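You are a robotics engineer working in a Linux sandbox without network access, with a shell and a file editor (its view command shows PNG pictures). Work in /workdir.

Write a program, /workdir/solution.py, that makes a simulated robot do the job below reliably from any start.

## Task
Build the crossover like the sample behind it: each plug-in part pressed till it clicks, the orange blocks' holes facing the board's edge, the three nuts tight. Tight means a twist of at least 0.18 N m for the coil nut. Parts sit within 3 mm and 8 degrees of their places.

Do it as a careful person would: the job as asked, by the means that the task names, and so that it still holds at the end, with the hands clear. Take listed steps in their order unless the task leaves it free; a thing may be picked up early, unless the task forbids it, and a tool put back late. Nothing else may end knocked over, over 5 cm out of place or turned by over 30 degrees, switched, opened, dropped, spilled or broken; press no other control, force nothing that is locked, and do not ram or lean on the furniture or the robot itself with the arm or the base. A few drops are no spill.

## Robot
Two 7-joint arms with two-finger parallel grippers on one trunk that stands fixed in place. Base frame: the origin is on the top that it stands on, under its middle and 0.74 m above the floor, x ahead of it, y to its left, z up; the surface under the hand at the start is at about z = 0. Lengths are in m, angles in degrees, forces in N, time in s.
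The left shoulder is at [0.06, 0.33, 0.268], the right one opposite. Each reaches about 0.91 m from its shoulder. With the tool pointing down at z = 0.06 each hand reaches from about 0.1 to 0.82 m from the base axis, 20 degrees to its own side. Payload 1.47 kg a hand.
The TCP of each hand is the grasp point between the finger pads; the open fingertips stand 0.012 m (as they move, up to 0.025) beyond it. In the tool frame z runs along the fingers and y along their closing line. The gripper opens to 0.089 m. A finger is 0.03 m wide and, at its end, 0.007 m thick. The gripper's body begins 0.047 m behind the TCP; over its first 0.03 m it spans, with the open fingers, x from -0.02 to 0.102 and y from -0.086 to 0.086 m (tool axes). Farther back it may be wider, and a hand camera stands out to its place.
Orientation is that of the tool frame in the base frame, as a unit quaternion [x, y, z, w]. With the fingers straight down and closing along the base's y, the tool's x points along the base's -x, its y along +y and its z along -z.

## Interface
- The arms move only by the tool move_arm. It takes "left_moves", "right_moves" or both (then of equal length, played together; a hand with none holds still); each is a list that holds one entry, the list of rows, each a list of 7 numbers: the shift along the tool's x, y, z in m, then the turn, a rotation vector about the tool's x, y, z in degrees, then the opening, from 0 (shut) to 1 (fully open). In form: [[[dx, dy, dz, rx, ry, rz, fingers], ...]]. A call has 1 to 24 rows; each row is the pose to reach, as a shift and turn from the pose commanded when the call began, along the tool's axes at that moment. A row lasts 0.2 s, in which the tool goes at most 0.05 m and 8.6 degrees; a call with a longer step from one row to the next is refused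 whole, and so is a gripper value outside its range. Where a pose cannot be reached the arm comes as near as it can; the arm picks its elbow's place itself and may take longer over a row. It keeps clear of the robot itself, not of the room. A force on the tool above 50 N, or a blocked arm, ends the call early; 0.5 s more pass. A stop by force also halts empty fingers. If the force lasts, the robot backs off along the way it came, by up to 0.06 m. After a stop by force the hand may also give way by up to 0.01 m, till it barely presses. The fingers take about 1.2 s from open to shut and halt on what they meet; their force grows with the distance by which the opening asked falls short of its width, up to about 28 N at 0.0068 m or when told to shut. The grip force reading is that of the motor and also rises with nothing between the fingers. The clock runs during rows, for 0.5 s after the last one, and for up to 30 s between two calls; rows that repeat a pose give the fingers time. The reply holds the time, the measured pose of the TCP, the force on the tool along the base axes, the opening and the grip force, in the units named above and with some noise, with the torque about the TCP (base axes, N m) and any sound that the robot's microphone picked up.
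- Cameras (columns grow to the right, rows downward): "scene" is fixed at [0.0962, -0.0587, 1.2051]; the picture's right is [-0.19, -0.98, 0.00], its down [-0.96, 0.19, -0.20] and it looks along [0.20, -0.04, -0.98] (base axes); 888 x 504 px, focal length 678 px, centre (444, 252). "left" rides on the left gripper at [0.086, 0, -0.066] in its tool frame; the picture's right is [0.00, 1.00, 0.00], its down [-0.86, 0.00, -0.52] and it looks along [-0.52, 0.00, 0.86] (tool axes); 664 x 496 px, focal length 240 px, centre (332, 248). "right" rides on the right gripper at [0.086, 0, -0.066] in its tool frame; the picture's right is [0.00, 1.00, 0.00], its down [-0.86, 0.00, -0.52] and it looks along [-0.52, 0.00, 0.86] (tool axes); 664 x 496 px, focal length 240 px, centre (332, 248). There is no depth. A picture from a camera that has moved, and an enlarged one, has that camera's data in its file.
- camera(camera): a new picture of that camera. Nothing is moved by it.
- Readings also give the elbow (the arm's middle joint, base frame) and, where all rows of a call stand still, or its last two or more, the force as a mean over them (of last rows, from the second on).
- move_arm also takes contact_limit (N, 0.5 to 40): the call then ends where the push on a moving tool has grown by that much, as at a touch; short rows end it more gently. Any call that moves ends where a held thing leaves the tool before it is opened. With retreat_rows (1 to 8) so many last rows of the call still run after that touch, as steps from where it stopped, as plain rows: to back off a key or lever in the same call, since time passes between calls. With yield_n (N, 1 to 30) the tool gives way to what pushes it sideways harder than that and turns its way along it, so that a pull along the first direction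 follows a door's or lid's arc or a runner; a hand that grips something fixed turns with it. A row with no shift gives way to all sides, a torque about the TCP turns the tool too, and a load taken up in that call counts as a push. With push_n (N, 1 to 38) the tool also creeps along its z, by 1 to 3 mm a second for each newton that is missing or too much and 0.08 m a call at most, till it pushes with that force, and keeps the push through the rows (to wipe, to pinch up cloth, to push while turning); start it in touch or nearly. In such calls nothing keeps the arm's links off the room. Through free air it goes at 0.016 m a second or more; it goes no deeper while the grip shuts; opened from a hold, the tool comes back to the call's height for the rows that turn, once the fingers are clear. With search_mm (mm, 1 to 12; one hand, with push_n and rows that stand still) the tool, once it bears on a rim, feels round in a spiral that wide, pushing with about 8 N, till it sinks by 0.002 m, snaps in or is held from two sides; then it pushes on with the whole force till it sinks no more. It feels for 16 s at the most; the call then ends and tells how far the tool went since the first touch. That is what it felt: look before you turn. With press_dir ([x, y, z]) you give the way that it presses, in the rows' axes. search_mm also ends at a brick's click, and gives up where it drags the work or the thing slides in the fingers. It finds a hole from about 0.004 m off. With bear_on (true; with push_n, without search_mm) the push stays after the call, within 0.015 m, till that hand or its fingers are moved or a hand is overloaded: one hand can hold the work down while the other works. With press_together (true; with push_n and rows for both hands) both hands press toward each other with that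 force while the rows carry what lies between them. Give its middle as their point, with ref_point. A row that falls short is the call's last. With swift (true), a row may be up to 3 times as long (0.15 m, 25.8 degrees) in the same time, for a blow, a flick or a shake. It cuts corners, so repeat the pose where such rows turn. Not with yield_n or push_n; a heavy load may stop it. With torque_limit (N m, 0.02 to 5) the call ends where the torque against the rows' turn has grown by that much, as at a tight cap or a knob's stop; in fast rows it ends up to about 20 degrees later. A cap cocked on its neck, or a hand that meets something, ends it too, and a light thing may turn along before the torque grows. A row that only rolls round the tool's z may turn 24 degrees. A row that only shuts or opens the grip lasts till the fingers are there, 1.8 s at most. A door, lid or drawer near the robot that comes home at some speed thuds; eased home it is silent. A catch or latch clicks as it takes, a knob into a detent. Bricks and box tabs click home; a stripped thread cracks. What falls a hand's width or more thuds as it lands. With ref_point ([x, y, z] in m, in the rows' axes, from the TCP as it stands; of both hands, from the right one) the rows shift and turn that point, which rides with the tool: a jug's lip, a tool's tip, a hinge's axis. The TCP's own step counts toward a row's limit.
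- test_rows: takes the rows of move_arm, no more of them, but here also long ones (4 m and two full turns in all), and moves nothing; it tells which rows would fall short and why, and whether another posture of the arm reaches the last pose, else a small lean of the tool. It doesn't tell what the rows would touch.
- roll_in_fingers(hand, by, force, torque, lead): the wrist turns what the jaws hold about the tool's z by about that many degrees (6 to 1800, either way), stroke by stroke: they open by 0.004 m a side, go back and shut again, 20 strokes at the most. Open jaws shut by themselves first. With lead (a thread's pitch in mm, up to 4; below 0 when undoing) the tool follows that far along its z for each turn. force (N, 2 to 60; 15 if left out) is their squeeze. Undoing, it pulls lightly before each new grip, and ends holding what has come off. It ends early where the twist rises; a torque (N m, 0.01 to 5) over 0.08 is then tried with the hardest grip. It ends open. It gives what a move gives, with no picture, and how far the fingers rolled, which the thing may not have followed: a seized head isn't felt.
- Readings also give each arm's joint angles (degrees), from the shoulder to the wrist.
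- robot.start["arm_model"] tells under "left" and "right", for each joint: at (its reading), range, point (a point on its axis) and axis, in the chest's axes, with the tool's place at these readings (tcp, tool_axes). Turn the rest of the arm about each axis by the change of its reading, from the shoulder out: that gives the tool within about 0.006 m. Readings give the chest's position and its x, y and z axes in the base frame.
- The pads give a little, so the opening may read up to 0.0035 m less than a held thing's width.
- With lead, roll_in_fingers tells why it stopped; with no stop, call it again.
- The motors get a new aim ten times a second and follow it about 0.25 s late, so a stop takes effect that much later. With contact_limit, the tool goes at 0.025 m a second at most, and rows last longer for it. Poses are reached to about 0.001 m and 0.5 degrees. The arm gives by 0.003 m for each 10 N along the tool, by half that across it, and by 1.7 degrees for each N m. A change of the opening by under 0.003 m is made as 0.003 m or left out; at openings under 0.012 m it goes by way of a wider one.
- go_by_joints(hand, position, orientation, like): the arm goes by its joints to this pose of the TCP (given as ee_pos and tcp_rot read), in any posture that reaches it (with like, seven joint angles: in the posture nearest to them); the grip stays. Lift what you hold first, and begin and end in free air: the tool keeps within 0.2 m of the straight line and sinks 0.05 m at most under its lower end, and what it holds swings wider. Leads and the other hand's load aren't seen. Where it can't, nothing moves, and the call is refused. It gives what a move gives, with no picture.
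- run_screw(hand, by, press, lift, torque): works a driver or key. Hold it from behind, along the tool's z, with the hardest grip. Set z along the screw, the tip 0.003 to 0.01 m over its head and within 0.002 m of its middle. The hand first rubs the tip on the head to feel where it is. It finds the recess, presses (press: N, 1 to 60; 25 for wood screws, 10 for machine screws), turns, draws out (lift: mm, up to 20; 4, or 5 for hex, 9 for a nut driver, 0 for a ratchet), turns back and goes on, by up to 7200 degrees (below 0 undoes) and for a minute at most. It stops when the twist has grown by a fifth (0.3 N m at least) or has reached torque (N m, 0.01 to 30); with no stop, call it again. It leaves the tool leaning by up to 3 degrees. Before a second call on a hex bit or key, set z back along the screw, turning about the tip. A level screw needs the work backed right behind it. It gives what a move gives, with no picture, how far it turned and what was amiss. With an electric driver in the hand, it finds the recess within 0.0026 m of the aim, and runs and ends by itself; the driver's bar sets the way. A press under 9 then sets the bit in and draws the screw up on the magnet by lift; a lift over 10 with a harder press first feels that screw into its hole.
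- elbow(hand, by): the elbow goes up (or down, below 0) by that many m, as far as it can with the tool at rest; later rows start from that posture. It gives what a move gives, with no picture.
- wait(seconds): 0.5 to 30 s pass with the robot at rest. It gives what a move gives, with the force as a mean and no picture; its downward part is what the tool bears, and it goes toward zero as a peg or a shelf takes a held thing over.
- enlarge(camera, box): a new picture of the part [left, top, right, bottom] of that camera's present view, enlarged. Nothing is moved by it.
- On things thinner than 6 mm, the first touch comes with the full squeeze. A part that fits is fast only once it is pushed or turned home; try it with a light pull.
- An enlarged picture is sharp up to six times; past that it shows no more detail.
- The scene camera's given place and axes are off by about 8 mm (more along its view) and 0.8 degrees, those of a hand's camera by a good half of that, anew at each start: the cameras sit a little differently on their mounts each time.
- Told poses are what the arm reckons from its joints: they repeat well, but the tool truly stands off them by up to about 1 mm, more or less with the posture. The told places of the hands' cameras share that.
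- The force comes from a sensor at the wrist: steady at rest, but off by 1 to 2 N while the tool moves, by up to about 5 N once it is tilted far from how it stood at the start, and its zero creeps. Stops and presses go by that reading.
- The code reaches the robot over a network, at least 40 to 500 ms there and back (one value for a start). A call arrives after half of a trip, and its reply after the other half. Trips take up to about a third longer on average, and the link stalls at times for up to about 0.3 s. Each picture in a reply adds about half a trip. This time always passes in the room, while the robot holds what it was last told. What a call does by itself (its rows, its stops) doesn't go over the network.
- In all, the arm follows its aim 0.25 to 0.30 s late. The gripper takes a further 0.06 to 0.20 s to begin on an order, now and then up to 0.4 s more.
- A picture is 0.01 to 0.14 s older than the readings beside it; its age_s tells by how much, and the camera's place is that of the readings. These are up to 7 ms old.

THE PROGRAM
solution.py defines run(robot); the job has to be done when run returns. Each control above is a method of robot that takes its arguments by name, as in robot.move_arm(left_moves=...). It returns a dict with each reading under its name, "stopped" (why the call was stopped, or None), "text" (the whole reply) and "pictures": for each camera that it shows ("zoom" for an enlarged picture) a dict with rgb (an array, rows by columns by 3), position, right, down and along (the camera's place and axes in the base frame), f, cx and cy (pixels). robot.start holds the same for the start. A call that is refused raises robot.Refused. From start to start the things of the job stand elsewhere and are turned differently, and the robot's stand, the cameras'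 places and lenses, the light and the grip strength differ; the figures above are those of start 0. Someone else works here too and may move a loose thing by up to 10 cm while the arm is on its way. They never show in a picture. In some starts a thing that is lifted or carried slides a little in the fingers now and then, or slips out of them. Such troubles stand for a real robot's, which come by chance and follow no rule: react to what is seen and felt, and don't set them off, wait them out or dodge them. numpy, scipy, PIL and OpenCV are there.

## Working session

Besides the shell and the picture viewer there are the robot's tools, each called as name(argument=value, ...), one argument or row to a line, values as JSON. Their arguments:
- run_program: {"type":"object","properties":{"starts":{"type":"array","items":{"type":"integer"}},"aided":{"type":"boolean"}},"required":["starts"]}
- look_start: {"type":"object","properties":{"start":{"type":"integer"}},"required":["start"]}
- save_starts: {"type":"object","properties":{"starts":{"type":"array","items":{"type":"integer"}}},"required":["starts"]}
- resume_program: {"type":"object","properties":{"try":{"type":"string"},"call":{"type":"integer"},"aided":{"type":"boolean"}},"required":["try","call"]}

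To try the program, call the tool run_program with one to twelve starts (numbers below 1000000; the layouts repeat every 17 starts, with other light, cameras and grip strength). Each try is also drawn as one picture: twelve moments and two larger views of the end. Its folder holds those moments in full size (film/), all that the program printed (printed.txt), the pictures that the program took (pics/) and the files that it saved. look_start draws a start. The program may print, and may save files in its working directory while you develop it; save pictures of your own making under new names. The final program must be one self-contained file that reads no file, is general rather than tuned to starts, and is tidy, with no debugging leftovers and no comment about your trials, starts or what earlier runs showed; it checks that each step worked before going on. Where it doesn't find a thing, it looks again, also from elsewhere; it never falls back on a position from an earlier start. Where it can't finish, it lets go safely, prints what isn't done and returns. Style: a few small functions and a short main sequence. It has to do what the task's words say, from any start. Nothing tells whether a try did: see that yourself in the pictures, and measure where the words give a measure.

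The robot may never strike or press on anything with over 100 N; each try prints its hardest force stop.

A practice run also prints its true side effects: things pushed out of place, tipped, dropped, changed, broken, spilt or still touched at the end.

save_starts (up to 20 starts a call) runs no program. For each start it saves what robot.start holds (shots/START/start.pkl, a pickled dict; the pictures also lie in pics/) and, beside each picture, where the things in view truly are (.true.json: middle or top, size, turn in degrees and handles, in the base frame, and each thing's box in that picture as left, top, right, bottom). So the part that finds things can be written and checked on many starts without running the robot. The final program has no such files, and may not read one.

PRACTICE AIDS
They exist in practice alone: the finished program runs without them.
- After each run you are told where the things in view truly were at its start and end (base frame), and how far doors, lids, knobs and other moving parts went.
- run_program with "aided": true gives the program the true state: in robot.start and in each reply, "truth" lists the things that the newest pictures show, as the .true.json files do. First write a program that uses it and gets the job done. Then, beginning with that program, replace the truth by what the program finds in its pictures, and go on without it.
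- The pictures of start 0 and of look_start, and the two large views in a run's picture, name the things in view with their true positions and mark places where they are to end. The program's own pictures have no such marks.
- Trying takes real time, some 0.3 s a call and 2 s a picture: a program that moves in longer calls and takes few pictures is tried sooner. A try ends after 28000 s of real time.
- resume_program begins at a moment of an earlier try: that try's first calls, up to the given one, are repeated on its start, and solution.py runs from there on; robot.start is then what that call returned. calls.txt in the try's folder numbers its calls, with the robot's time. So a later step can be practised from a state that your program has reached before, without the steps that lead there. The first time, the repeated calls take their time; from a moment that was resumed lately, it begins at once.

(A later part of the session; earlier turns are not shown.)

```bash
cd /workdir; wc -l src/*.py; ls runs | tail -30
```

```text
   98 src/a_geometry.py
  125 src/b_parts.py
  249 src/c_arm.py
  348 src/d_vision.py
  290 src/e_cell.py
  194 src/f_plan.py
  337 src/g_job.py
 1641 total
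038_start176
038_start177
038_start178
038_start179
038_start180
038_start181
045_start320
045_start328
045_start335
045_start336
045_start339
045_start348
045_start355
045_start385
045_start391
045_start393
045_start399
045_start418
046_start505
046_start506
046_start507
046_start508
046_start509
046_start510
046_start511
046_start512
046_start513
046_start514
046_start515
046_start516
```

```bash
cd /workdir; cat src/g_job.py
```

```text
# ---------------------------------------------------------------- handling a part

NUT_TORQUE = 0.24
PATIENCE = 3  # the tries after which a seat waits for the next stage of the job
MOST_TRIES, MOST_STEPS = 16, 120


def lift(arm, opening):
    """Straight up, till the fingers are above all that stands on the table."""
    arm.slide(shift(z=max(HOVER + 30 - arm.tool[2, 3], 40)) @ arm.tool, opening)


def let_go(arm, opening):
    arm.cell.holding = None
    arm.grip(opening)
    lift(arm, opening)


def measure_held(cell, pick, held, loose_way):
    """The pose of a held part in the tool's frame, fitted along the fingers' closing line and one more direction."""
    tool = pick.arm.tool
    view = cell.picture(pick.arm, (tool @ held)[:3, 3])
    freedoms = np.array([[*tool[:3, 1], 0, 0, 0], [*loose_way, 0, 0, 0]])
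    pose, score = fit_part(view, pick.kind, pick.arm.tool @ held, (5, 2.5, 1.2), freedoms)
    return inv(pick.arm.tool) @ pose if score > 0.3 else held


def hover(arm, opening, joints):
    arm.other.park()
    arm.grip(opening)
    arm.go(joints)


def seize(cell, pick, pose, leeway):
    """Lowers the open fingers round a part and shuts them."""
    arm, tool = pick.arm, pose @ pick.hold
    arm.slide(tool, pick.opening, contact_limit=6)
    if arm.tool[2, 3] > tool[2, 3] + 3:
        lift(arm, pick.opening)
        raise Trouble(f"the fingers met something on their way to the {pick.kind.name}")
    arm.grip(0)
    if not max(pick.width - leeway, 9) < arm.opening < pick.width + leeway:
        let_go(arm, pick.opening)
        raise Trouble(f"the fingers did not get the {pick.kind.name}")
    cell.holding = pick


def pick_up(cell, part, pick):
    """Takes hold of a part, once a last look has shown that it is still there."""
    hover(pick.arm, pick.opening, pick.joints)
    pose, score = fit_part(cell.picture(pick.arm, part.pose[:3, 3]), part.kind, part.pose, (4, 2, 1.2))
    if score < 0.4 or apart(pose, part.pose) > 5:
        raise Trouble(f"the {part.kind.name} has moved")
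    part.pose = pose
    seize(cell, pick, pose, 3.8)
    cell.parts.remove(part)


def set_down(cell, part, transfer):
    """Lowers a held part onto the table and leaves it there."""
    pick, arm = transfer.pick, transfer.pick.arm
    arm.go(transfer.joints)
    arm.slide(shift(z=1) @ transfer.target @ pick.hold, 0, contact_limit=5)
    part.pose = transfer.target
    cell.parts.append(part)
    let_go(arm, pick.opening)


def drag_clear(cell, part):
    """Draws a part into the open, pressing lightly on its top; tells whether there was a way to."""
    for arm, joints, tool, pull in drags(cell, part):
        hover(arm, 0, joints)
        for _ in range(3):
            if not arm.slide(shift(z=4) @ tool, 0, step=8, contact_limit=6)["stopped"]:
                break
        arm.rows([np.zeros(6)] * 6, 0, push_n=10, press_dir=(-tool[2, :3]).tolist())
        if abs(arm.tool[2, 3] - tool[2, 3]) < 5:
            arm.slide(shift(*pull) @ arm.tool, 0, step=4)
        lift(arm, 0)
        return True
    return False


def pull_clear(cell, part):
    """Feels its way round a part from the open side and pulls it out; tells whether there was a way to."""
    for arm, joints, tool, opening, pull in pulls(cell, part):
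        hover(arm, opening, joints)
        if not arm.slide(shift(*pull) @ tool, opening, contact_limit=6)["stopped"]:
            arm.slide(tool, opening, step=3, contact_limit=3)
            arm.grip(0)
            arm.slide(shift(*pull + [0, 0, 1]) @ tool, 0, step=5)
        let_go(arm, opening)
        return True
    return False


def work_free(cell, part, tries):
    """Moves a part that cannot be gripped where it lies, by one means and the next time by the other."""
    first, second = (drag_clear, pull_clear) if tries % 2 else (pull_clear, drag_clear)
    if first(cell, part) or second(cell, part):
        cell.doubts.append((part.pose + cell.active.tool)[:2, 3] / 2)
        cell.parts.remove(part)


def rescue(cell, kind, outline):
    """Moves a part that has fallen onto the board back onto the table."""
    for part, transfer in islice(rescues(cell, kind, outline), 1):
        hover(transfer.pick.arm, transfer.pick.opening, transfer.pick.joints)
        seize(cell, transfer.pick, part.pose, 25)
        lift(transfer.pick.arm, 0)
        set_down(cell, part, transfer)
        cell.doubts.append(part.pose[:2, 3])


def locate_seat(cell, arm, on_board, reaches):
    """The pose of a seat, from a picture of the board round it; or None."""
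    board = cell.fit_board(cell.picture(arm), reaches)
    return None if board is None else levelled(board @ on_board, (board @ on_board)[2, 3])


def enter(cell, transfer, held):
    """Lowers a held part into its socket or onto its stud till it bears; gives its pose in the tool and its seat's."""
    arm, seat = transfer.pick.arm, transfer.seat
    on_board = inv(cell.board) @ transfer.target
    arm.go(transfer.joints)
    if (target := locate_seat(cell, arm, on_board, (8, 4, 2, 1.2))) is None:
        cell.board_lost = True
        raise Trouble("the board has moved")
    held = measure_held(cell, transfer.pick, held, (0, 0, 1))
    arm.slide(shift(z=seat.entry + 6) @ target @ inv(held), 0, contact_limit=8)
    if (closer := locate_seat(cell, arm, on_board, (2.5, 1.2))) is not None:
        target = closer
    arm.slide(shift(z=seat.entry + 3) @ target @ inv(held), 0)
    step, deep_enough = (5, 8) if seat.kind in COILS else (2, seat.entry - 2.3)
    for search in (4, 6, None):
        arm.slide(shift(z=-3) @ target @ inv(held), 0, step=step, contact_limit=8)
        if cell.clicked or (arm.tool @ held)[2, 3] < target[2, 3] + deep_enough:
            return held, target
        if search:
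            arm.rows([np.zeros(6)] * 3, 0, push_n=8, search_mm=search, press_dir=(-arm.tool[2, :3]).tolist())
            target[:2, 3] = (arm.tool @ held)[:2, 3]
    lift(arm, 0)
    raise Trouble(f"the {seat.kind.name} does not go into its place")


def press(cell, arm, forces):
    """Pushes down ever harder till it clicks."""
    for force in forces:
        if not cell.clicked:
            arm.slide(shift(z=-6 - force / 3) @ arm.tool, 0, step=1.2, contact_limit=force)


def press_from_above(cell, pick, target):
    """Lets go of a part in its socket and presses on its top; takes hold of it again if that brings no click."""
    arm, opening, gripping = pick.arm, pick.width + 7, pick.arm.tool
    let_go(arm, opening)
    if not cell.clicked:
        tips = target[:3, 3] + [0, 0, pick.kind.size[2] / 2 + FINGER_HALF_WIDTH]
        arm.grip(0)
        arm.slide(shift(*tips - gripping[:3, 3]) @ gripping @ shift(z=-fingertips(0)), 0, contact_limit=8)
        arm.slide(shift(z=-FINGER_HALF_WIDTH) @ arm.tool, 0, step=2, contact_limit=8)
        press(cell, arm, (25, 35))
        lift(arm, 0)
    if not cell.clicked:
        arm.grip(opening)
        arm.slide(gripping, opening, contact_limit=8)
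        arm.grip(0)
        cell.holding = pick


def click_home(cell, part, pick, target):
    """Presses a plug-in part till it clicks, or else takes it out again."""
    press(cell, pick.arm, (22, 25 if part.kind is LINK else 31))
    if not cell.clicked and part.kind is not LINK:
        press_from_above(cell, pick, target)
    if not cell.clicked:
        lift(pick.arm, 0)
        if part.kind is LINK:  # its foot looks like its other edges: try the next one
            part.pose, pick.hold = part.pose @ turn("y", 90), turn("y", -90) @ pick.hold
        raise Trouble(f"the {part.kind.name} does not click")


def free_roll(arm):
    """How far the wrist is free to roll back and ahead."""
    rolls, reach = np.arange(0, 161, 10), []
    for way in (-1, 1):
        joints = arm.joints + np.outer(way * rolls, np.eye(7)[6])
        links, hand = arm.balls(joints, 40)
        free = (arm.cell.gap(hand[:, -len(BODY_BALLS):]) > 6) & (abs(joints[:, 6]) < 160)
        free &= gap_between(hand, links[:, :-WRIST_BALLS]) > 25
        reach.append(rolls[np.r_[free[1:], False].argmin()])
    return reach


def tighten(cell, arm, held):
    """Runs a nut down its stud, stroke by stroke, till the twist rises; tells whether it went all the way."""
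    opening, turned = NUT.size[0] + 9, 0
    cell.holding = None
    arm.grip(opening)
    arm.slide(arm.tool @ shift(x=held[0, 3]), opening)
    while turned < 2 * NUT_TURNS * 360:
        back, ahead = free_roll(arm)
        back = min(back, 150 - ahead)
        if back > 0:
            arm.rows([np.eye(6)[5] * roll for roll in np.linspace(0, -back, back // 23 + 2)[1:]], opening)
        stroke = int(max(back + ahead, 10))
        text = cell.call("roll_in_fingers", hand=arm.name, by=stroke, torque=NUT_TORQUE, lead=THREAD_PITCH)["text"]
        turned += stroke
        if "on nothing" in text:
            cell.fallen = [NUT] * 3
            raise Trouble("the coil nut fell off its stud")
        if "rose to the torque" in text:
            return turned > 0.7 * NUT_TURNS * 360
    return False


def fit(cell, part, transfer):
    """Puts a held part into its seat and makes it fast."""
    pick, arm, seat = transfer.pick, transfer.pick.arm, transfer.seat
    held = inv(pick.hold)
    if arm.tool[2, 0] > -0.2:  # a low camera cannot tell how far off the part stands
        held = measure_held(cell, pick, held, np.cross(arm.tool[:3, 1], [0, 0, 1]))
    lift(arm, 0)
    held, target = enter(cell, transfer, held)
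    if seat.kind not in (*COILS, NUT):
        click_home(cell, part, pick, target)
    seat.done = seat.kind is not NUT or tighten(cell, arm, held)
    seat.filled = True
    let_go(arm, max(pick.width + 7, arm.opening))


# ---------------------------------------------------------------- the job

def find_part(cell, kind):
    """The handiest loose part of a kind; looks over the bench again if none is known."""
    spots = np.array(list(product((110, 320, 520), range(-690, 691, 230)))) + cell.random.uniform(-50, 50, (21, 2))
    for spot in sorted(spots, key=lambda spot: norm(spot - cell.active.tool[:2, 3]) * cell.random.uniform(1, 2)):
        if parts := [part for part in cell.parts if part.kind is kind]:
            cell.sought = None
            return min(parts, key=lambda part: (part.tries, apart(part.pose, cell.active.tool)))
        cell.sought = kind
        sweep(cell, [spot], 300)
    cell.fallen = [kind] * 2
    raise Trouble(f"found no {kind.name}")


def advance(cell, seat):
    """Moves a part one step towards a seat: turns it upright, hands it on by way of the table, or fits it."""
    part, cell.clicked = find_part(cell, seat.kind), False
    try:
        inspect(cell, part)
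        cell.take(part)
        transfer = next_transfer(cell, part, seat) if part.tries < 4 else None
        if transfer is None:
            if seat.tries >= PATIENCE:
                work_free(cell, part, seat.tries)
            seat.tries = max(seat.tries, PATIENCE - 1)  # first clear away what lies around it
            raise Trouble(f"found no way to bring the {seat.kind.name} to its place")
        pick_up(cell, part, transfer.pick)
        if transfer.seat:
            fit(cell, part, transfer)
        else:
            lift(transfer.pick.arm, 0)
            set_down(cell, part, transfer)
        part.tries = 0
    except Trouble:
        part.tries += 1
        seat.filled = seat.done = cell.clicked  # a part that slips out over its socket may snap in
        if pick := cell.holding:
            set_down(cell, part, Transfer(pick, part.pose, pick.joints))
        raise
    finally:
        cell.take(None)


def free_hands(cell):
    """Lets go of what a hand still holds, on whatever lies below it."""
    if pick := cell.holding:
        cell.holding = None
        pick.arm.slide(shift(z=-pick.arm.tool[2, 3]) @ pick.arm.tool, 0, contact_limit=4)
        cell.doubts.append(pick.arm.tool[:2, 3])
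        let_go(pick.arm, pick.opening)
    for arm in cell.arms:
        if arm.tool[2, 3] < HOVER + 20:
            lift(arm, arm.opening)


def look_again(cell):
    """Clears up what went wrong since the last step."""
    if cell.board_lost:
        find_the_board(cell)
        cell.board_lost = False
    while cell.doubts or cell.fallen:
        if cell.doubts:
            sweep(cell, [cell.doubts.pop()], 300)
        elif (outline := find_fallen(cell, kind := cell.fallen.pop())) is not None:
            rescue(cell, kind, outline)
        else:
            cell.fallen.clear()


def urgency(cell, seat):
    stage = 2 if seat.kind is NUT else seat.kind in COILS
    nearest = min((apart(part.pose, cell.active.tool) for part in cell.parts if part.kind is seat.kind), default=2000)
    return stage + (seat.tries >= PATIENCE) + (seat.tries >= 3 * PATIENCE), seat.tries, nearest


def assemble(cell):
    """Fills the seats: plug-in parts first, then the coils, then their nuts."""
    for _ in range(MOST_STEPS):
        seats = [seat for seat in cell.seats
                 if not seat.filled and seat.tries < MOST_TRIES and (not seat.needs or seat.needs.done)]
        if not seats:
            return
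        seat = min(seats, key=lambda seat: urgency(cell, seat))
        try:
            look_again(cell)
            advance(cell, seat)
        except (Trouble, cell.robot.Refused) as trouble:
            print(f"Setback: {trouble}")
            seat.tries += 1
            free_hands(cell)


def run(robot):
    cell = Cell(robot)
    try:
        survey(cell)
        assemble(cell)
        for arm in cell.arms:
            arm.park()
    except (Trouble, robot.Refused) as trouble:
        print(f"Stopped: {trouble}")
        free_hands(cell)
    for seat in cell.seats:
        if not seat.done:
            print(f"Not done: the {seat.kind.name}")
```

```bash
cd /workdir; cat src/e_cell.py; cat src/f_plan.py
```

```text
# ---------------------------------------------------------------- the bench

COARSE = 4  # cells of a plan to one of the map of tall things
TALL = 290


class Cell:
    """What is known of the bench, kept up to date from the hands' pictures."""

    def __init__(self, robot):
        self.robot, self.reading = robot, robot.start
        self.random = np.random.default_rng(0)
        self.arms = [Arm(self, name) for name in ("left", "right")]
        self.active = self.board = self.sample = self.sought = None
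        self.taken = self.holding = None  # the part that is being moved, and the pick that has it
        self.clicked = self.board_lost = False
        self.doubts, self.fallen = [], []  # places that want another look, and kinds to look for on the board
        self.parts, self.seats, self.sample_sightings = [], [], []
        self.seen, self.floor = np.zeros((2, *PLAN_SHAPE), bool)[:, ::COARSE, ::COARSE]
        self.grid = np.dstack([*np.indices(self.seen.shape)[::-1] * PLAN_STEP * COARSE + PLAN_CORNER[:, None, None],
                               0 * self.seen])
        sideways = np.vstack([part for arm in self.arms for part in arm.balls(arm.joints, arm.opening)])[:, 1]
        self.walls = np.array([670, max(540, sideways.max() + 70), max(540, -sideways.min() + 70)])
        self.update_map()

    def call(self, control, **arguments):
        reply = getattr(self.robot, control)(**arguments)
        if "clock" in reply:
            self.reading = reply
        self.clicked |= "heard: snap" in reply["text"]
        if (pick := self.holding) and ("left the tool" in reply["text"] or pick.arm.opening < 7):
            self.holding, self.fallen = None, [pick.kind] * 3
            self.doubts.append(pick.arm.tool[:2, 3])
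            raise Trouble(f"the {pick.kind.name} slipped out")
        return reply

    def built(self):
        """The prisms of the sample and of the board with all that is on it."""
        prisms = []
        if self.sample is not None:
            prisms += [prism(self.sample @ shift(y=(front + SAMPLE_BACK) / 2), SAMPLE_WIDTH, SAMPLE_BACK - front, top)
                       for front, top in SAMPLE_STEPS]
        if self.board is not None:
            prisms.append(prism(self.board, *BOARD_SIZE, BOARD_TOP))
            prisms += [prism(self.board @ shift(x, y) @ turn("z", yaw), *kind.size[:2] + 6, BOARD_TOP + RIM_HEIGHT - 1)
                       for kind, x, y, yaw in SOCKETS]
            prisms += [prism(self.board @ shift(x, y), 6, 6, BOARD_TOP + kind.size[2] + STUD_OVER_COIL, 3)
                       for kind, x, y in STUDS]
            prisms += [seat.kind.obstacle(self.board @ seat.pose) for seat in self.seats if seat.filled]
        return prisms

    def update_obstacles(self):
        back, left, right = self.walls + 1000
        walls = [prism(shift(*middle), 2000, 2000, 2000) for middle in ((back, 0), (400, left), (400, -right))]
        loose = [part.kind.obstacle(part.pose) for part in self.parts if part is not self.taken]
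        self.prisms = np.array(FIXTURES + self.built() + walls + loose)

    def take(self, part):
        self.taken = part
        self.update_obstacles()

    def update_map(self):
        """Whatever is wide and has never shown as table is taken to be tall."""
        modelled = gap_to_prisms(self.grid, FIXTURES + self.built()[:4]) < 25
        ahead, step = self.grid[..., 0], PLAN_STEP * COARSE
        covered = ~self.floor & ~modelled & (self.seen & (ahead > 0) | (ahead > 450))
        tall = cv2.dilate(opened(covered, 70 / step), disc(54 / step)) & covered
        self.clearance = np.maximum(cv2.distanceTransform(1 - tall, cv2.DIST_L2, 5) * step - 10, 0)
        for x, y, _ in (part.pose[:3, 3] for part in self.parts):
            if self.mapped(self.clearance, np.array([x, y])) > 20:
                self.walls = np.maximum(self.walls, [x + 110, y + 200, 200 - y])
        self.update_obstacles()

    def mapped(self, layer, points):
        column, row = np.moveaxis(np.rint(Plan.cells(points[..., :2]) / COARSE).astype(int), -1, 0)
        return layer[row.clip(0, layer.shape[0] - 1), column.clip(0, layer.shape[1] - 1)]

    def distance(self, points):
        """From each point to the nearest obstacle."""
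        tall = np.hypot(self.mapped(self.clearance, points), np.maximum(points[..., 2] - TALL, 0))
        return np.minimum(gap_to_prisms(points, self.prisms), tall)

    def gap(self, balls):
        """The narrowest gap between a set of balls and the bench; the fingers may come close to the table."""
        return (np.minimum(self.distance(balls), balls[..., 2] + 3) - balls[..., 3]).min(-1)

    def picture(self, arm, point=None):
        """A picture with the arm at rest: the whole view, or what lies round a point, enlarged."""
        self.call("wait", seconds=0.5)
        if point is None:
            view = View(arm, self.call("camera", camera=arm.name)["pictures"][arm.name])
        else:
            lens = self.robot.start["pictures"][arm.name]
            x, y, depth = carry(inv(arm.tool @ CAMERA_MOUNT @ arm.mount), [point])[0]
            size = np.array(lens["rgb"].shape[1::-1])
            half = size * min(70 * lens["f"] / depth / size[0], 0.45)
            middle = np.clip(np.array([x, y]) * lens["f"] / depth + [lens["cx"], lens["cy"]], half, size - half)
            box = np.r_[middle - half, middle + half].astype(int).tolist()
            view = View(arm, self.call("enlarge", camera=arm.name, box=box)["pictures"]["zoom"])
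        arm.trim = arm.trim @ inv(arm.tool) @ view.told @ inv(CAMERA_MOUNT)
        return view

    def observe(self, arm):
        """Takes a picture and learns from it where the table is free, and where the sample and the parts are."""
        view = self.picture(arm)
        if arm.white is None:
            balance_white(view)
        plan = Plan(view)
        self.seen |= plan.seen[::COARSE, ::COARSE]
        self.floor |= large_patches(opened(plan.table, 5), 80 / PLAN_STEP)[::COARSE, ::COARSE]
        if len(self.sample_sightings) < 7 and (sighting := plan.link_slot()):
            self.sample_sightings.append(sighting)
            frames = np.array([frame for _, frame in self.sample_sightings])
            self.sample = levelled(np.median(frames, 0), 0)
        if self.sample is not None and self.board is not None:
            self.update_parts(plan)
        self.update_map()
        return plan

    def could_show(self, part, eye):
        """Whether a loose part could be seen there; one that is missed may have rolled under the sample's edge."""
        sight, built = np.linspace(part.pose[:3, 3] * [1, 1, 0], eye, 40), self.built()
        past_sample = sight[sight[:, 2] > SAMPLE_EDGE_HEIGHT] if part.kind is self.sought else sight
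        return (gap_to_prisms(past_sample, built).min() > 0
                and gap_to_prisms(sight, built[len(SAMPLE_STEPS):]).min() > 0
                and all(norm(part.pose[:2, 3] - arm.shoulder[:2]) > 58 for arm in self.arms))

    def update_parts(self, plan):
        eye = plan.view.eye
        for part in list(self.parts):
            footprint = plan.view.dropped(part.pose[:3, 3]) + 4 * COMPASS
            if norm(eye - part.pose[:3, 3]) < 1.3 * part.distance and plan.share(plan.table, footprint) > 0.95:
                self.parts.remove(part)
        for part in plan.parts(self.sought):
            if not self.could_show(part, eye):
                continue
            known = min(self.parts, key=lambda known: apart(known.pose, part.pose), default=None)
            if known is None or apart(known.pose, part.pose) > 0.5 * min(known.kind.size[1], part.kind.size[1]) + 6:
                self.parts.append(part)
            elif part.distance < 1.1 * known.distance:
                known.kind, known.distance = part.kind, part.distance
                known.pose = part.kind.nearest(part.pose, known.pose)

    def look_at(self, point, distance, arms=None, yaws=range(0, 360, 45), tilts=(10, 25, -10, 40)):
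        """Brings a hand's camera to where it sees a point, looking along one of the yaws; gives that arm, or None."""
        for tilt in tilts:
            options = []
            for arm, yaw in product(arms or self.arms, yaws):
                camera = pointing(yaw, tilt) @ CAMERA_MOUNT
                tool = shift(*point - distance * camera[:3, 2] - camera[:3, 3]) @ pointing(yaw, tilt)
                sight = point - np.outer(np.linspace(0.2, 0.8, 9) * distance, camera[:3, 2])
                found = gap_to_prisms(sight, FIXTURES + self.built()).min() > 10 and arm.posture_for(tool, 60, 10)
                if found and twist(found[1]) < EASY_TWIST:
                    strain, joints = found
                    if gap_between(np.c_[sight, np.full(9, 10)], arm.balls(joints, 60)[0]) > 0:
                        options.append((strain + 50 * (arm is not self.active), arm, joints))
            for _, arm, joints in sorted(options, key=lambda option: option[0])[:2]:
                try:
                    arm.go(joints)
                    return arm
                except Trouble:
                    continue
        return None

    def fit_board(self, view, reaches):
        """The board's pose as one picture has it, or None if the board is not where it was."""
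        likeness, shown = view.likeness("green"), view.unhidden()
        for seat in self.seats:
            if seat.filled:
                outline = view.pixels(carry(self.board @ seat.pose, seat.kind.corners))
                cv2.fillConvexPoly(shown, cv2.convexHull(np.int32(outline)), 0)
        pose, score = fit_edges(view, np.where(shown, likeness, np.nan), board_outline, self.board, ANY_WAY, reaches)
        if score < 0.35 or abs(pose[2, 3] - BOARD_TOP) > 4 or pose[2, 2] < 0.999:
            return None
        self.board = levelled(pose, BOARD_TOP)
        self.update_obstacles()
        return pose


def find_the_board(cell, arms=None):
    """Looks over the bench till the board shows."""
    for x, y in product((270, 200, 340), (0, 180, -180)):
        if arm := cell.look_at(np.array([x, y, 0.0]), 430, arms, tilts=(25, 10)):
            if (pose := find_board(cell.observe(arm))) is not None:
                cell.board = levelled(pose, BOARD_TOP)
                return cell.update_map()
    raise Trouble("the board is nowhere to be seen")


def calibrate_on_board(cell, arm):
    """Shows the board to a hand's camera from four sides."""
    for _ in range(3):
        find_the_board(cell, [arm])
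        sightings = []
        for yaw in (0, 90, 180, 270):
            if cell.look_at(cell.board[:3, 3], 230, [arm], (yaw - 20, yaw, yaw + 20), (10, 25, 0, 40)):
                plan = cell.observe(arm)
                if (pose := find_board(plan)) is not None:
                    sightings.append((plan.view, pose))
        if len(sightings) >= 3 and (board := calibrate(arm, sightings)) is not None:
            cell.board = board
            return cell.update_map()
    raise Trouble("could not calibrate a camera")


def sweep(cell, points, distance, arms=None):
    for x, y in points:
        if arm := cell.look_at(np.array([x, y, 0.0]), distance, arms, tilts=(15, 0, -15, 30)):
            cell.observe(arm)


def survey(cell):
    """Calibrates both cameras, reads the sample and maps the bench."""
    for arm in cell.arms:
        arm.slide(shift(z=max(350 - arm.tool[2, 3], 0)) @ arm.tool, FULL_OPENING)
    for arm, side in zip(cell.arms, (1, -1)):
        calibrate_on_board(cell, arm)
        for x, y in product((500, 440), cell.board[1, 3] + side * np.array([0, 150, -150])):
            if len(cell.sample_sightings) < 3:
                sweep(cell, [(x, y)], 380, [arm])
        beside_sample = 430, cell.board[1, 3] + side * 220
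        sweep(cell, [(150, side * 150), (170, side * 520), (470, side * 520), beside_sample], 380, [arm])
    slots = [slot for slot, _ in cell.sample_sightings]
    if not slots:
        raise Trouble("could not read the sample")
    cell.seats = make_seats(max(slots, key=slots.count))


def add_evidence(kind, totals, poses):
    """Adds a new picture's (evidence, pose) pairs to the totals so far; the likeliest pose comes first."""
    floor = min((total for total, _ in totals), default=0)
    sums = [(evidence + max((total for total, old in totals if kind.same_way(old, pose)), default=floor), pose)
            for evidence, pose in poses]
    return sorted(sums, key=lambda entry: -entry[0])


def inspect(cell, part):
    """Looks at a part from nearby, from more sides if need be, till it is clear how it lies."""
    kind, totals, tried = part.kind, [], []
    for _ in range(4):
        diagonal = bearing(*np.array(kind.obstacle(part.pose))[[3, 2]]) + 45
        arm = None
        for distance, yaws in product((200, 290), (np.arange(0, 360, 90), np.arange(22.5, 360, 45))):
            fresh = [yaw for yaw in diagonal + yaws if all(np.cos(np.radians(yaw - old)) < 0.8 for old in tried)]
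            arm = arm or cell.look_at(part.pose[:3, 3], distance, None, fresh, (0, -15, 15, 35))
        if arm is None:
            break
        tried.append(bearing(*-arm.tool[[1, 0], 0]))
        plan = cell.observe(arm)
        if part not in cell.parts or part.kind is not kind:
            raise Trouble(f"the {kind.name} is no longer there")
        poses = likely_poses(plan, cell.picture(arm, part.pose[:3, 3]), part)
        if poses:
            totals = add_evidence(kind, totals, poses)
            best, part.pose = totals[0][0], kind.nearest(totals[0][1], part.pose)
            if all(best - total > 0.75 for total, pose in totals if not kind.same_way(pose, part.pose)):
                break
    if not totals:
        cell.parts.remove(part)
        raise Trouble(f"found no {kind.name} where one seemed to be")
    part.distance = norm(plan.view.eye - part.pose[:3, 3])
    cell.parts = [other for other in cell.parts if other is part or apart(other.pose, part.pose) > kind.size[1] / 2 + 5]


def outline_on_board(cell, kind, spot, distance):
    """The outline, as from straight above, of a part that shows loose on the board or leaning on it; or None."""
    if (arm := cell.look_at(spot, distance, tilts=(30, 15, 45, 0))) is None:
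        return None
    plan = cell.observe(arm)
    for known in cell.parts + [Part(seat.kind, cell.board @ seat.pose) for seat in cell.seats if seat.filled]:
        plan.hide(carry(known.pose, known.kind.corners + 1.5 * np.sign(known.kind.corners)))
    for coil_kind, x, y in STUDS * (kind.colour in ("orange", "yellow")):
        heights = (0, coil_kind.size[2] + STUD_OVER_COIL)
        plan.hide(carry(cell.board @ shift(x, y), list(product((-4, 4), (-4, 4), heights))))
    outlines = [plan.view.dropped(np.c_[hull, 0 * hull[:, 0]], BOARD_TOP + kind.size[1] / 2)
                for hull in plan.blobs(kind.colour, 12, 100, thinnest=1 if HUES[kind.colour][1] else 7)]
    outlines = [outline for outline in outlines
                if gap_to_prisms(np.c_[outline, 0 * outline[:, 0]], [prism(cell.board, *BOARD_SIZE, 0)]).min() < 5]
    return max(outlines, key=lambda outline: cv2.contourArea(np.float32(outline)), default=None)


def find_fallen(cell, kind):
    """Looks over the board for a part that has fallen onto it; gives its outline from nearby, or None."""
    scatter = cell.random.uniform(-40, 40, (3, 3)) * [1, 1, 0]
    for spot in carry(cell.board, [(0, 0, 0), (-90, 0, 0), (90, 0, 0)] + scatter):
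        if (outline := outline_on_board(cell, kind, spot, 300)) is not None:
            spot = np.r_[cv2.minAreaRect(np.float32(outline))[0], BOARD_TOP]
            if (outline := outline_on_board(cell, kind, spot, 200)) is not None:
                return outline
    return None
# ---------------------------------------------------------------- planning how to move a part

HOVER, DRAG, PULL = 65, 65, 45
BENCH_MIDDLE = np.array([350, 0])
FLIP_TILT = 60  # a part taken with this tilt stands a quarter turn higher once the hand leans 30 degrees back


@dataclass(eq=False)
class Pick:
    """A way to take hold of a part."""
    arm: Arm
    kind: Kind
    hold: np.ndarray  # the tool's pose in the part's frame
    width: float
    opening: float
    joints: np.ndarray  # hovering above it
    strain: float
    flip: bool


@dataclass(eq=False)
class Transfer:
    """A pick and where it takes the part: to a seat, or to another place on the table."""
    pick: Pick
    target: np.ndarray  # the part's pose at the end
    joints: np.ndarray  # hovering above that
    seat: Seat = None


def grip_height(kind):
    """How far above a part's foot the fingertips must stay when it is seated."""
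    return 4.5 if kind in COILS or kind is NUT else RIM_HEIGHT + 2.5


def grasp(kind, pose, yaw, tilt, height, style):
    """The tool's pose for a grasp with the fingers' lowest corner at a height, and the width between them."""
    tool, lean = pointing(yaw, tilt), turn("z", yaw)[:3, 0]
    width = 2 * kind.extent(tool[:3, 1] @ pose[:3, :3])
    cos, sin = np.cos(np.radians(tilt)), np.sin(np.radians(tilt))
    near = 0 if kind.round_from_above(pose) else kind.extent(lean @ pose[:3, :3])  # where its full width begins
    beyond = {"middle": 12 * sin,
              "flip": min(12 * sin, kind.extent(-lean @ pose[:3, :3]) - FINGER_HALF_WIDTH * cos),
              "near edge": min(12 * sin, 4 - near + FINGER_HALF_WIDTH * cos)}[style]
    tips = [*pose[:2, 3], height + FINGER_HALF_WIDTH * abs(sin)] - beyond * lean
    return shift(*tips) @ tool @ shift(z=-fingertips(width)), width


def picks(cell, kind, pose, tilts, height, style="middle", wanted=lambda arm, hold, width: True):
    """The free grasps of a part, easiest first for each tilt."""
    spacing = 30 if kind.round_from_above(pose) else 90
    yaws = bearing(*pose[[1, 0], np.argmin(abs(pose[2, :3]))]) + np.arange(0, 360, spacing)
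    if style == "flip":
        flips = kind.flips_needed(pose)
        yaws = [yaw for yaw in yaws if kind.flips_needed(turn("y", -90) @ turn("z", -yaw) @ pose) < flips]
    for tilt in tilts:
        found = []
        for arm, yaw in product(cell.arms, yaws):
            tool, width = grasp(kind, pose, yaw, tilt, height, style)
            hold = inv(pose) @ tool
            if cell.gap(carry_balls(tool, hand_balls(width))) < 0 or not wanted(arm, hold, width):
                continue
            for spare in (16, 8):
                if free := arm.posture_for(tool, width + spare, 1.5, HOVER):
                    strain = free[0] + 50 * (arm is not cell.active) + 5 * (16 - spare)
                    found.append(Pick(arm, kind, hold, width, width + spare, free[1], strain, style == "flip"))
                    break
        yield from sorted(found, key=lambda pick: pick.strain)


def open_spots(cell, start, goal):
    """Free places on the table, those on the way from start to goal first."""
    spots = np.array([(x, y, 0.0) for x in range(140, 520, 20) for y in range(-600, 600, 20)])
    room = cell.distance(spots) * cell.mapped(cell.seen, spots)
    cost = norm(spots - goal, axis=1) + 0.6 * norm(spots - start, axis=1) - 4 * np.minimum(room, 90)
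    cost += sum(4 * np.maximum(300 - norm(spots[:, :2] - arm.shoulder[:2], axis=1), 0) for arm in cell.arms)
    cost[room < 48] = np.inf
    while np.isfinite(cost.min()):
        spot = spots[cost.argmin()]
        cost[norm(spots - spot, axis=1) < 90] = np.inf
        yield spot


def stagings(cell, pick, pose, goal):
    """Transfers that set a held part down on the table."""
    tool = pose @ pick.hold
    yaw = bearing(-tool[0, 1], tool[1, 1])
    turned = turn("y", -90 * pick.flip) @ turn("z", -yaw) @ shift(*-pose[:3, 3]) @ pose
    for spot in islice(open_spots(cell, pose[:3, 3], goal[:3, 3]), 10):
        found = []
        for spin in turn("z", yaw + np.arange(0, 360, 45)):
            target = pick.kind.resting(*spot[:2], spin @ turned)
            if pick.kind.same_way(target, pose) and apart(target, pose) < 50:
                continue
            if free := pick.arm.posture_for(shift(z=2) @ target @ pick.hold, pick.opening, 2.5, HOVER):
                found.append((free[0], Transfer(pick, target, free[1])))
        yield from (transfer for _, transfer in sorted(found, key=lambda entry: entry[0])[:4])


def drags(cell, part):
    """(arm, joints aloft, tool, pull) for ways to set the shut fingers' edge on a part and draw it into the open."""
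    foot, height = part.pose[:3, 3] * [1, 1, 0], part.pose[2, 3] + part.kind.extent(part.pose[2, :3])
    room = cell.distance(foot + COMPASS_TURNS[:, None, :3, 0] * np.linspace(DRAG / 2, DRAG + 15, 4)[:, None])
    inward = (BENCH_MIDDLE - foot[:2]) / norm(BENCH_MIDDLE - foot[:2])
    merit = np.minimum(room, 45).sum(1) + 60 * COMPASS @ inward + cell.random.normal(0, 5, len(COMPASS))
    ways = [COMPASS_TURNS[i] for i in np.argsort(-merit) if room[i].min() > 18][:6]
    freest = max(carry(part.pose, part.kind.corners) * [1, 1, 0], key=cell.distance) - foot
    for most_twist, share, way in product((EASY_TWIST, np.inf), (-0.4, 0, 0.3, 0.55, 0.7), ways):
        pull, arms = DRAG * way[:3, 0], sorted(cell.arms, key=lambda arm: norm(arm.shoulder - foot))
        for lean, aside, arm, yaw in product((46, 30), (0, 20, -20), arms, (90, -90)):
            edge = shift(*foot + share * freest) @ shift(z=height) @ way @ turn("z", aside) @ turn("y", lean)
            tool = edge @ shift(x=-FINGER_THICKNESS) @ pointing(yaw, 0) @ shift(z=-fingertips(0))
            path = np.array([shift(*gone * pull - [0, 0, 2]) @ tool for gone in np.linspace(0, 1, 7)])
            near = cell.gap(carry_balls(path, hand_balls(0))).min() > 2.5 and arm.posture_for(tool, 0, 2.5)
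            far = near and arm.posture_for(path[-1], 0, 2.5, HOVER)
            if far and twist(far[1]) < most_twist and abs(far[1] - near[1])[3:].max() < 50:
                yield arm, far[1], tool, pull


def pulls(cell, part):
    """(arm, joints aloft, tool, opening, pull) for ways to come in level on a part that lies against something."""
    spot, yaws = part.pose[:3, 3] * [1, 1, 0], np.arange(0, 360, 5)
    outward = yaws[cell.distance(spot + PULL * turn("z", yaws)[:, :3, 0]).argmax()]
    for aside, tilt, spare in product((0, 15, -15, 35, -35), (-20, -35, 45), (16, 8)):
        pull = PULL * turn("z", outward + aside)[:3, 0]
        tool, width = grasp(part.kind, part.pose, outward + aside + 180 * (tilt < 0), tilt, 1.5, "middle")
        if cell.gap(carry_balls(tool, np.array(BODY_BALLS))) > 2:
            postures = {arm: arm.posture_for(shift(*pull) @ tool, width + spare, 1.5, HOVER) for arm in cell.arms}
            for arm in sorted(filter(postures.get, postures), key=lambda arm: postures[arm][0]):
                yield arm, postures[arm][1], tool, width + spare, pull


def rescues(cell, kind, outline):
    """(stand-in part, transfer) for ways to lift a fallen part, of which only the outline is known, off the board."""
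    (x, y), _, angle = cv2.minAreaRect(np.float32(outline))
    for heights in ((2, BOARD_TOP + 2, BOARD_TOP + RIM_HEIGHT + 1), (24, 34, 44)):
        for spin, height in product((0, 25, -25, 45), heights):
            pose = shift(x, y, height + 6) @ turn("z", angle + spin)
            box = Kind(kind.name, kind.colour, (*np.ptp(outline @ pose[:2, :2], axis=0), 12), HALF_TURN)
            for pick in picks(cell, box, pose, (0, 25, -25), height):
                yield from ((Part(box, pose, np.inf), transfer) for transfer in stagings(cell, pick, pose, pose))


class Planner:
    """Searches for chains of transfers that bring a kind of part to a seat, with the arm twisted so far at most."""

    def __init__(self, cell, seat, most_twist):
        self.cell, self.seat, self.kind, self.most_twist = cell, seat, seat.kind, most_twist
        self.goal, self.known = cell.board @ seat.pose, {}

    def easy(self, moves):
        return (move for move in moves if twist(move.joints) < self.most_twist)

    def at_seat(self, arm, hold, width):
        """(strain, joints, the part's pose) for the easiest way to have a part, so held, in the seat; or None."""
        ways = []
        for target in self.goal @ self.kind.alike:
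            tool = target @ hold
            key = (arm, *np.rint(12 * tool[:3, :3]).ravel())
                self.known[key] = tool[2, 2] < 0 and arm.posture_for(tool, width + 7, 1, HOVER, any_wrist=True)
            if self.known[key] and twist(self.known[key][1]) < self.most_twist:
                ways.append((*self.known[key], target))
        return min(ways, key=lambda way: way[0], default=None)

    def fittings(self, pose):
        """Transfers that take an upright part to the seat, easiest first; a nut needs the hand straight above it."""
        for tilts in [(0,)] + [(25, -25)] * (self.kind is not NUT):
            grasps = self.easy(picks(self.cell, self.kind, pose, tilts, grip_height(self.kind), wanted=self.at_seat))
            ways = [(pick, *self.at_seat(pick.arm, pick.hold, pick.width)) for pick in grasps]
            for pick, _, joints, target in sorted(ways, key=lambda way: way[0].strain + way[1]):
                yield Transfer(pick, target, joints, self.seat)

    def transfers(self, pose, stops):
        """The first transfers of chains with so many stops on the table, one for each pick."""
        if stops == 0:
            yield from self.fittings(pose)
            return
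        flips = self.kind.flips_needed(pose)
        styles = [([FLIP_TILT], 1.5, "flip", None)] * (flips > 0)
        if stops > flips:
            styles += [((0, 20, -20, 40, -30, 60), 2, "middle", 4), ((45, 60), 1.5, "near edge", 2)]
        for *style, most in styles:
            for pick in islice(self.easy(picks(self.cell, self.kind, pose, *style)), most):
                places = islice(self.easy(stagings(self.cell, pick, pose, self.goal)), 16 if stops == 1 else 8)
                yield from islice((each for each in places if next(self.transfers(each.target, stops - 1), None)), 1)


def next_transfer(cell, part, seat):
    """The best next move for a part, or a less good one for each time that it went wrong; or None."""
    flips = part.kind.flips_needed(part.pose)
    planners = [Planner(cell, seat, most_twist) for most_twist in (EASY_TWIST, np.inf)]
    searches = (planner.transfers(part.pose, flips + extra) for planner in planners for extra in (0, 1))
    options = list(islice(chain.from_iterable(searches), 1 + part.tries))
    return options[part.tries % len(options)] if options else None
```

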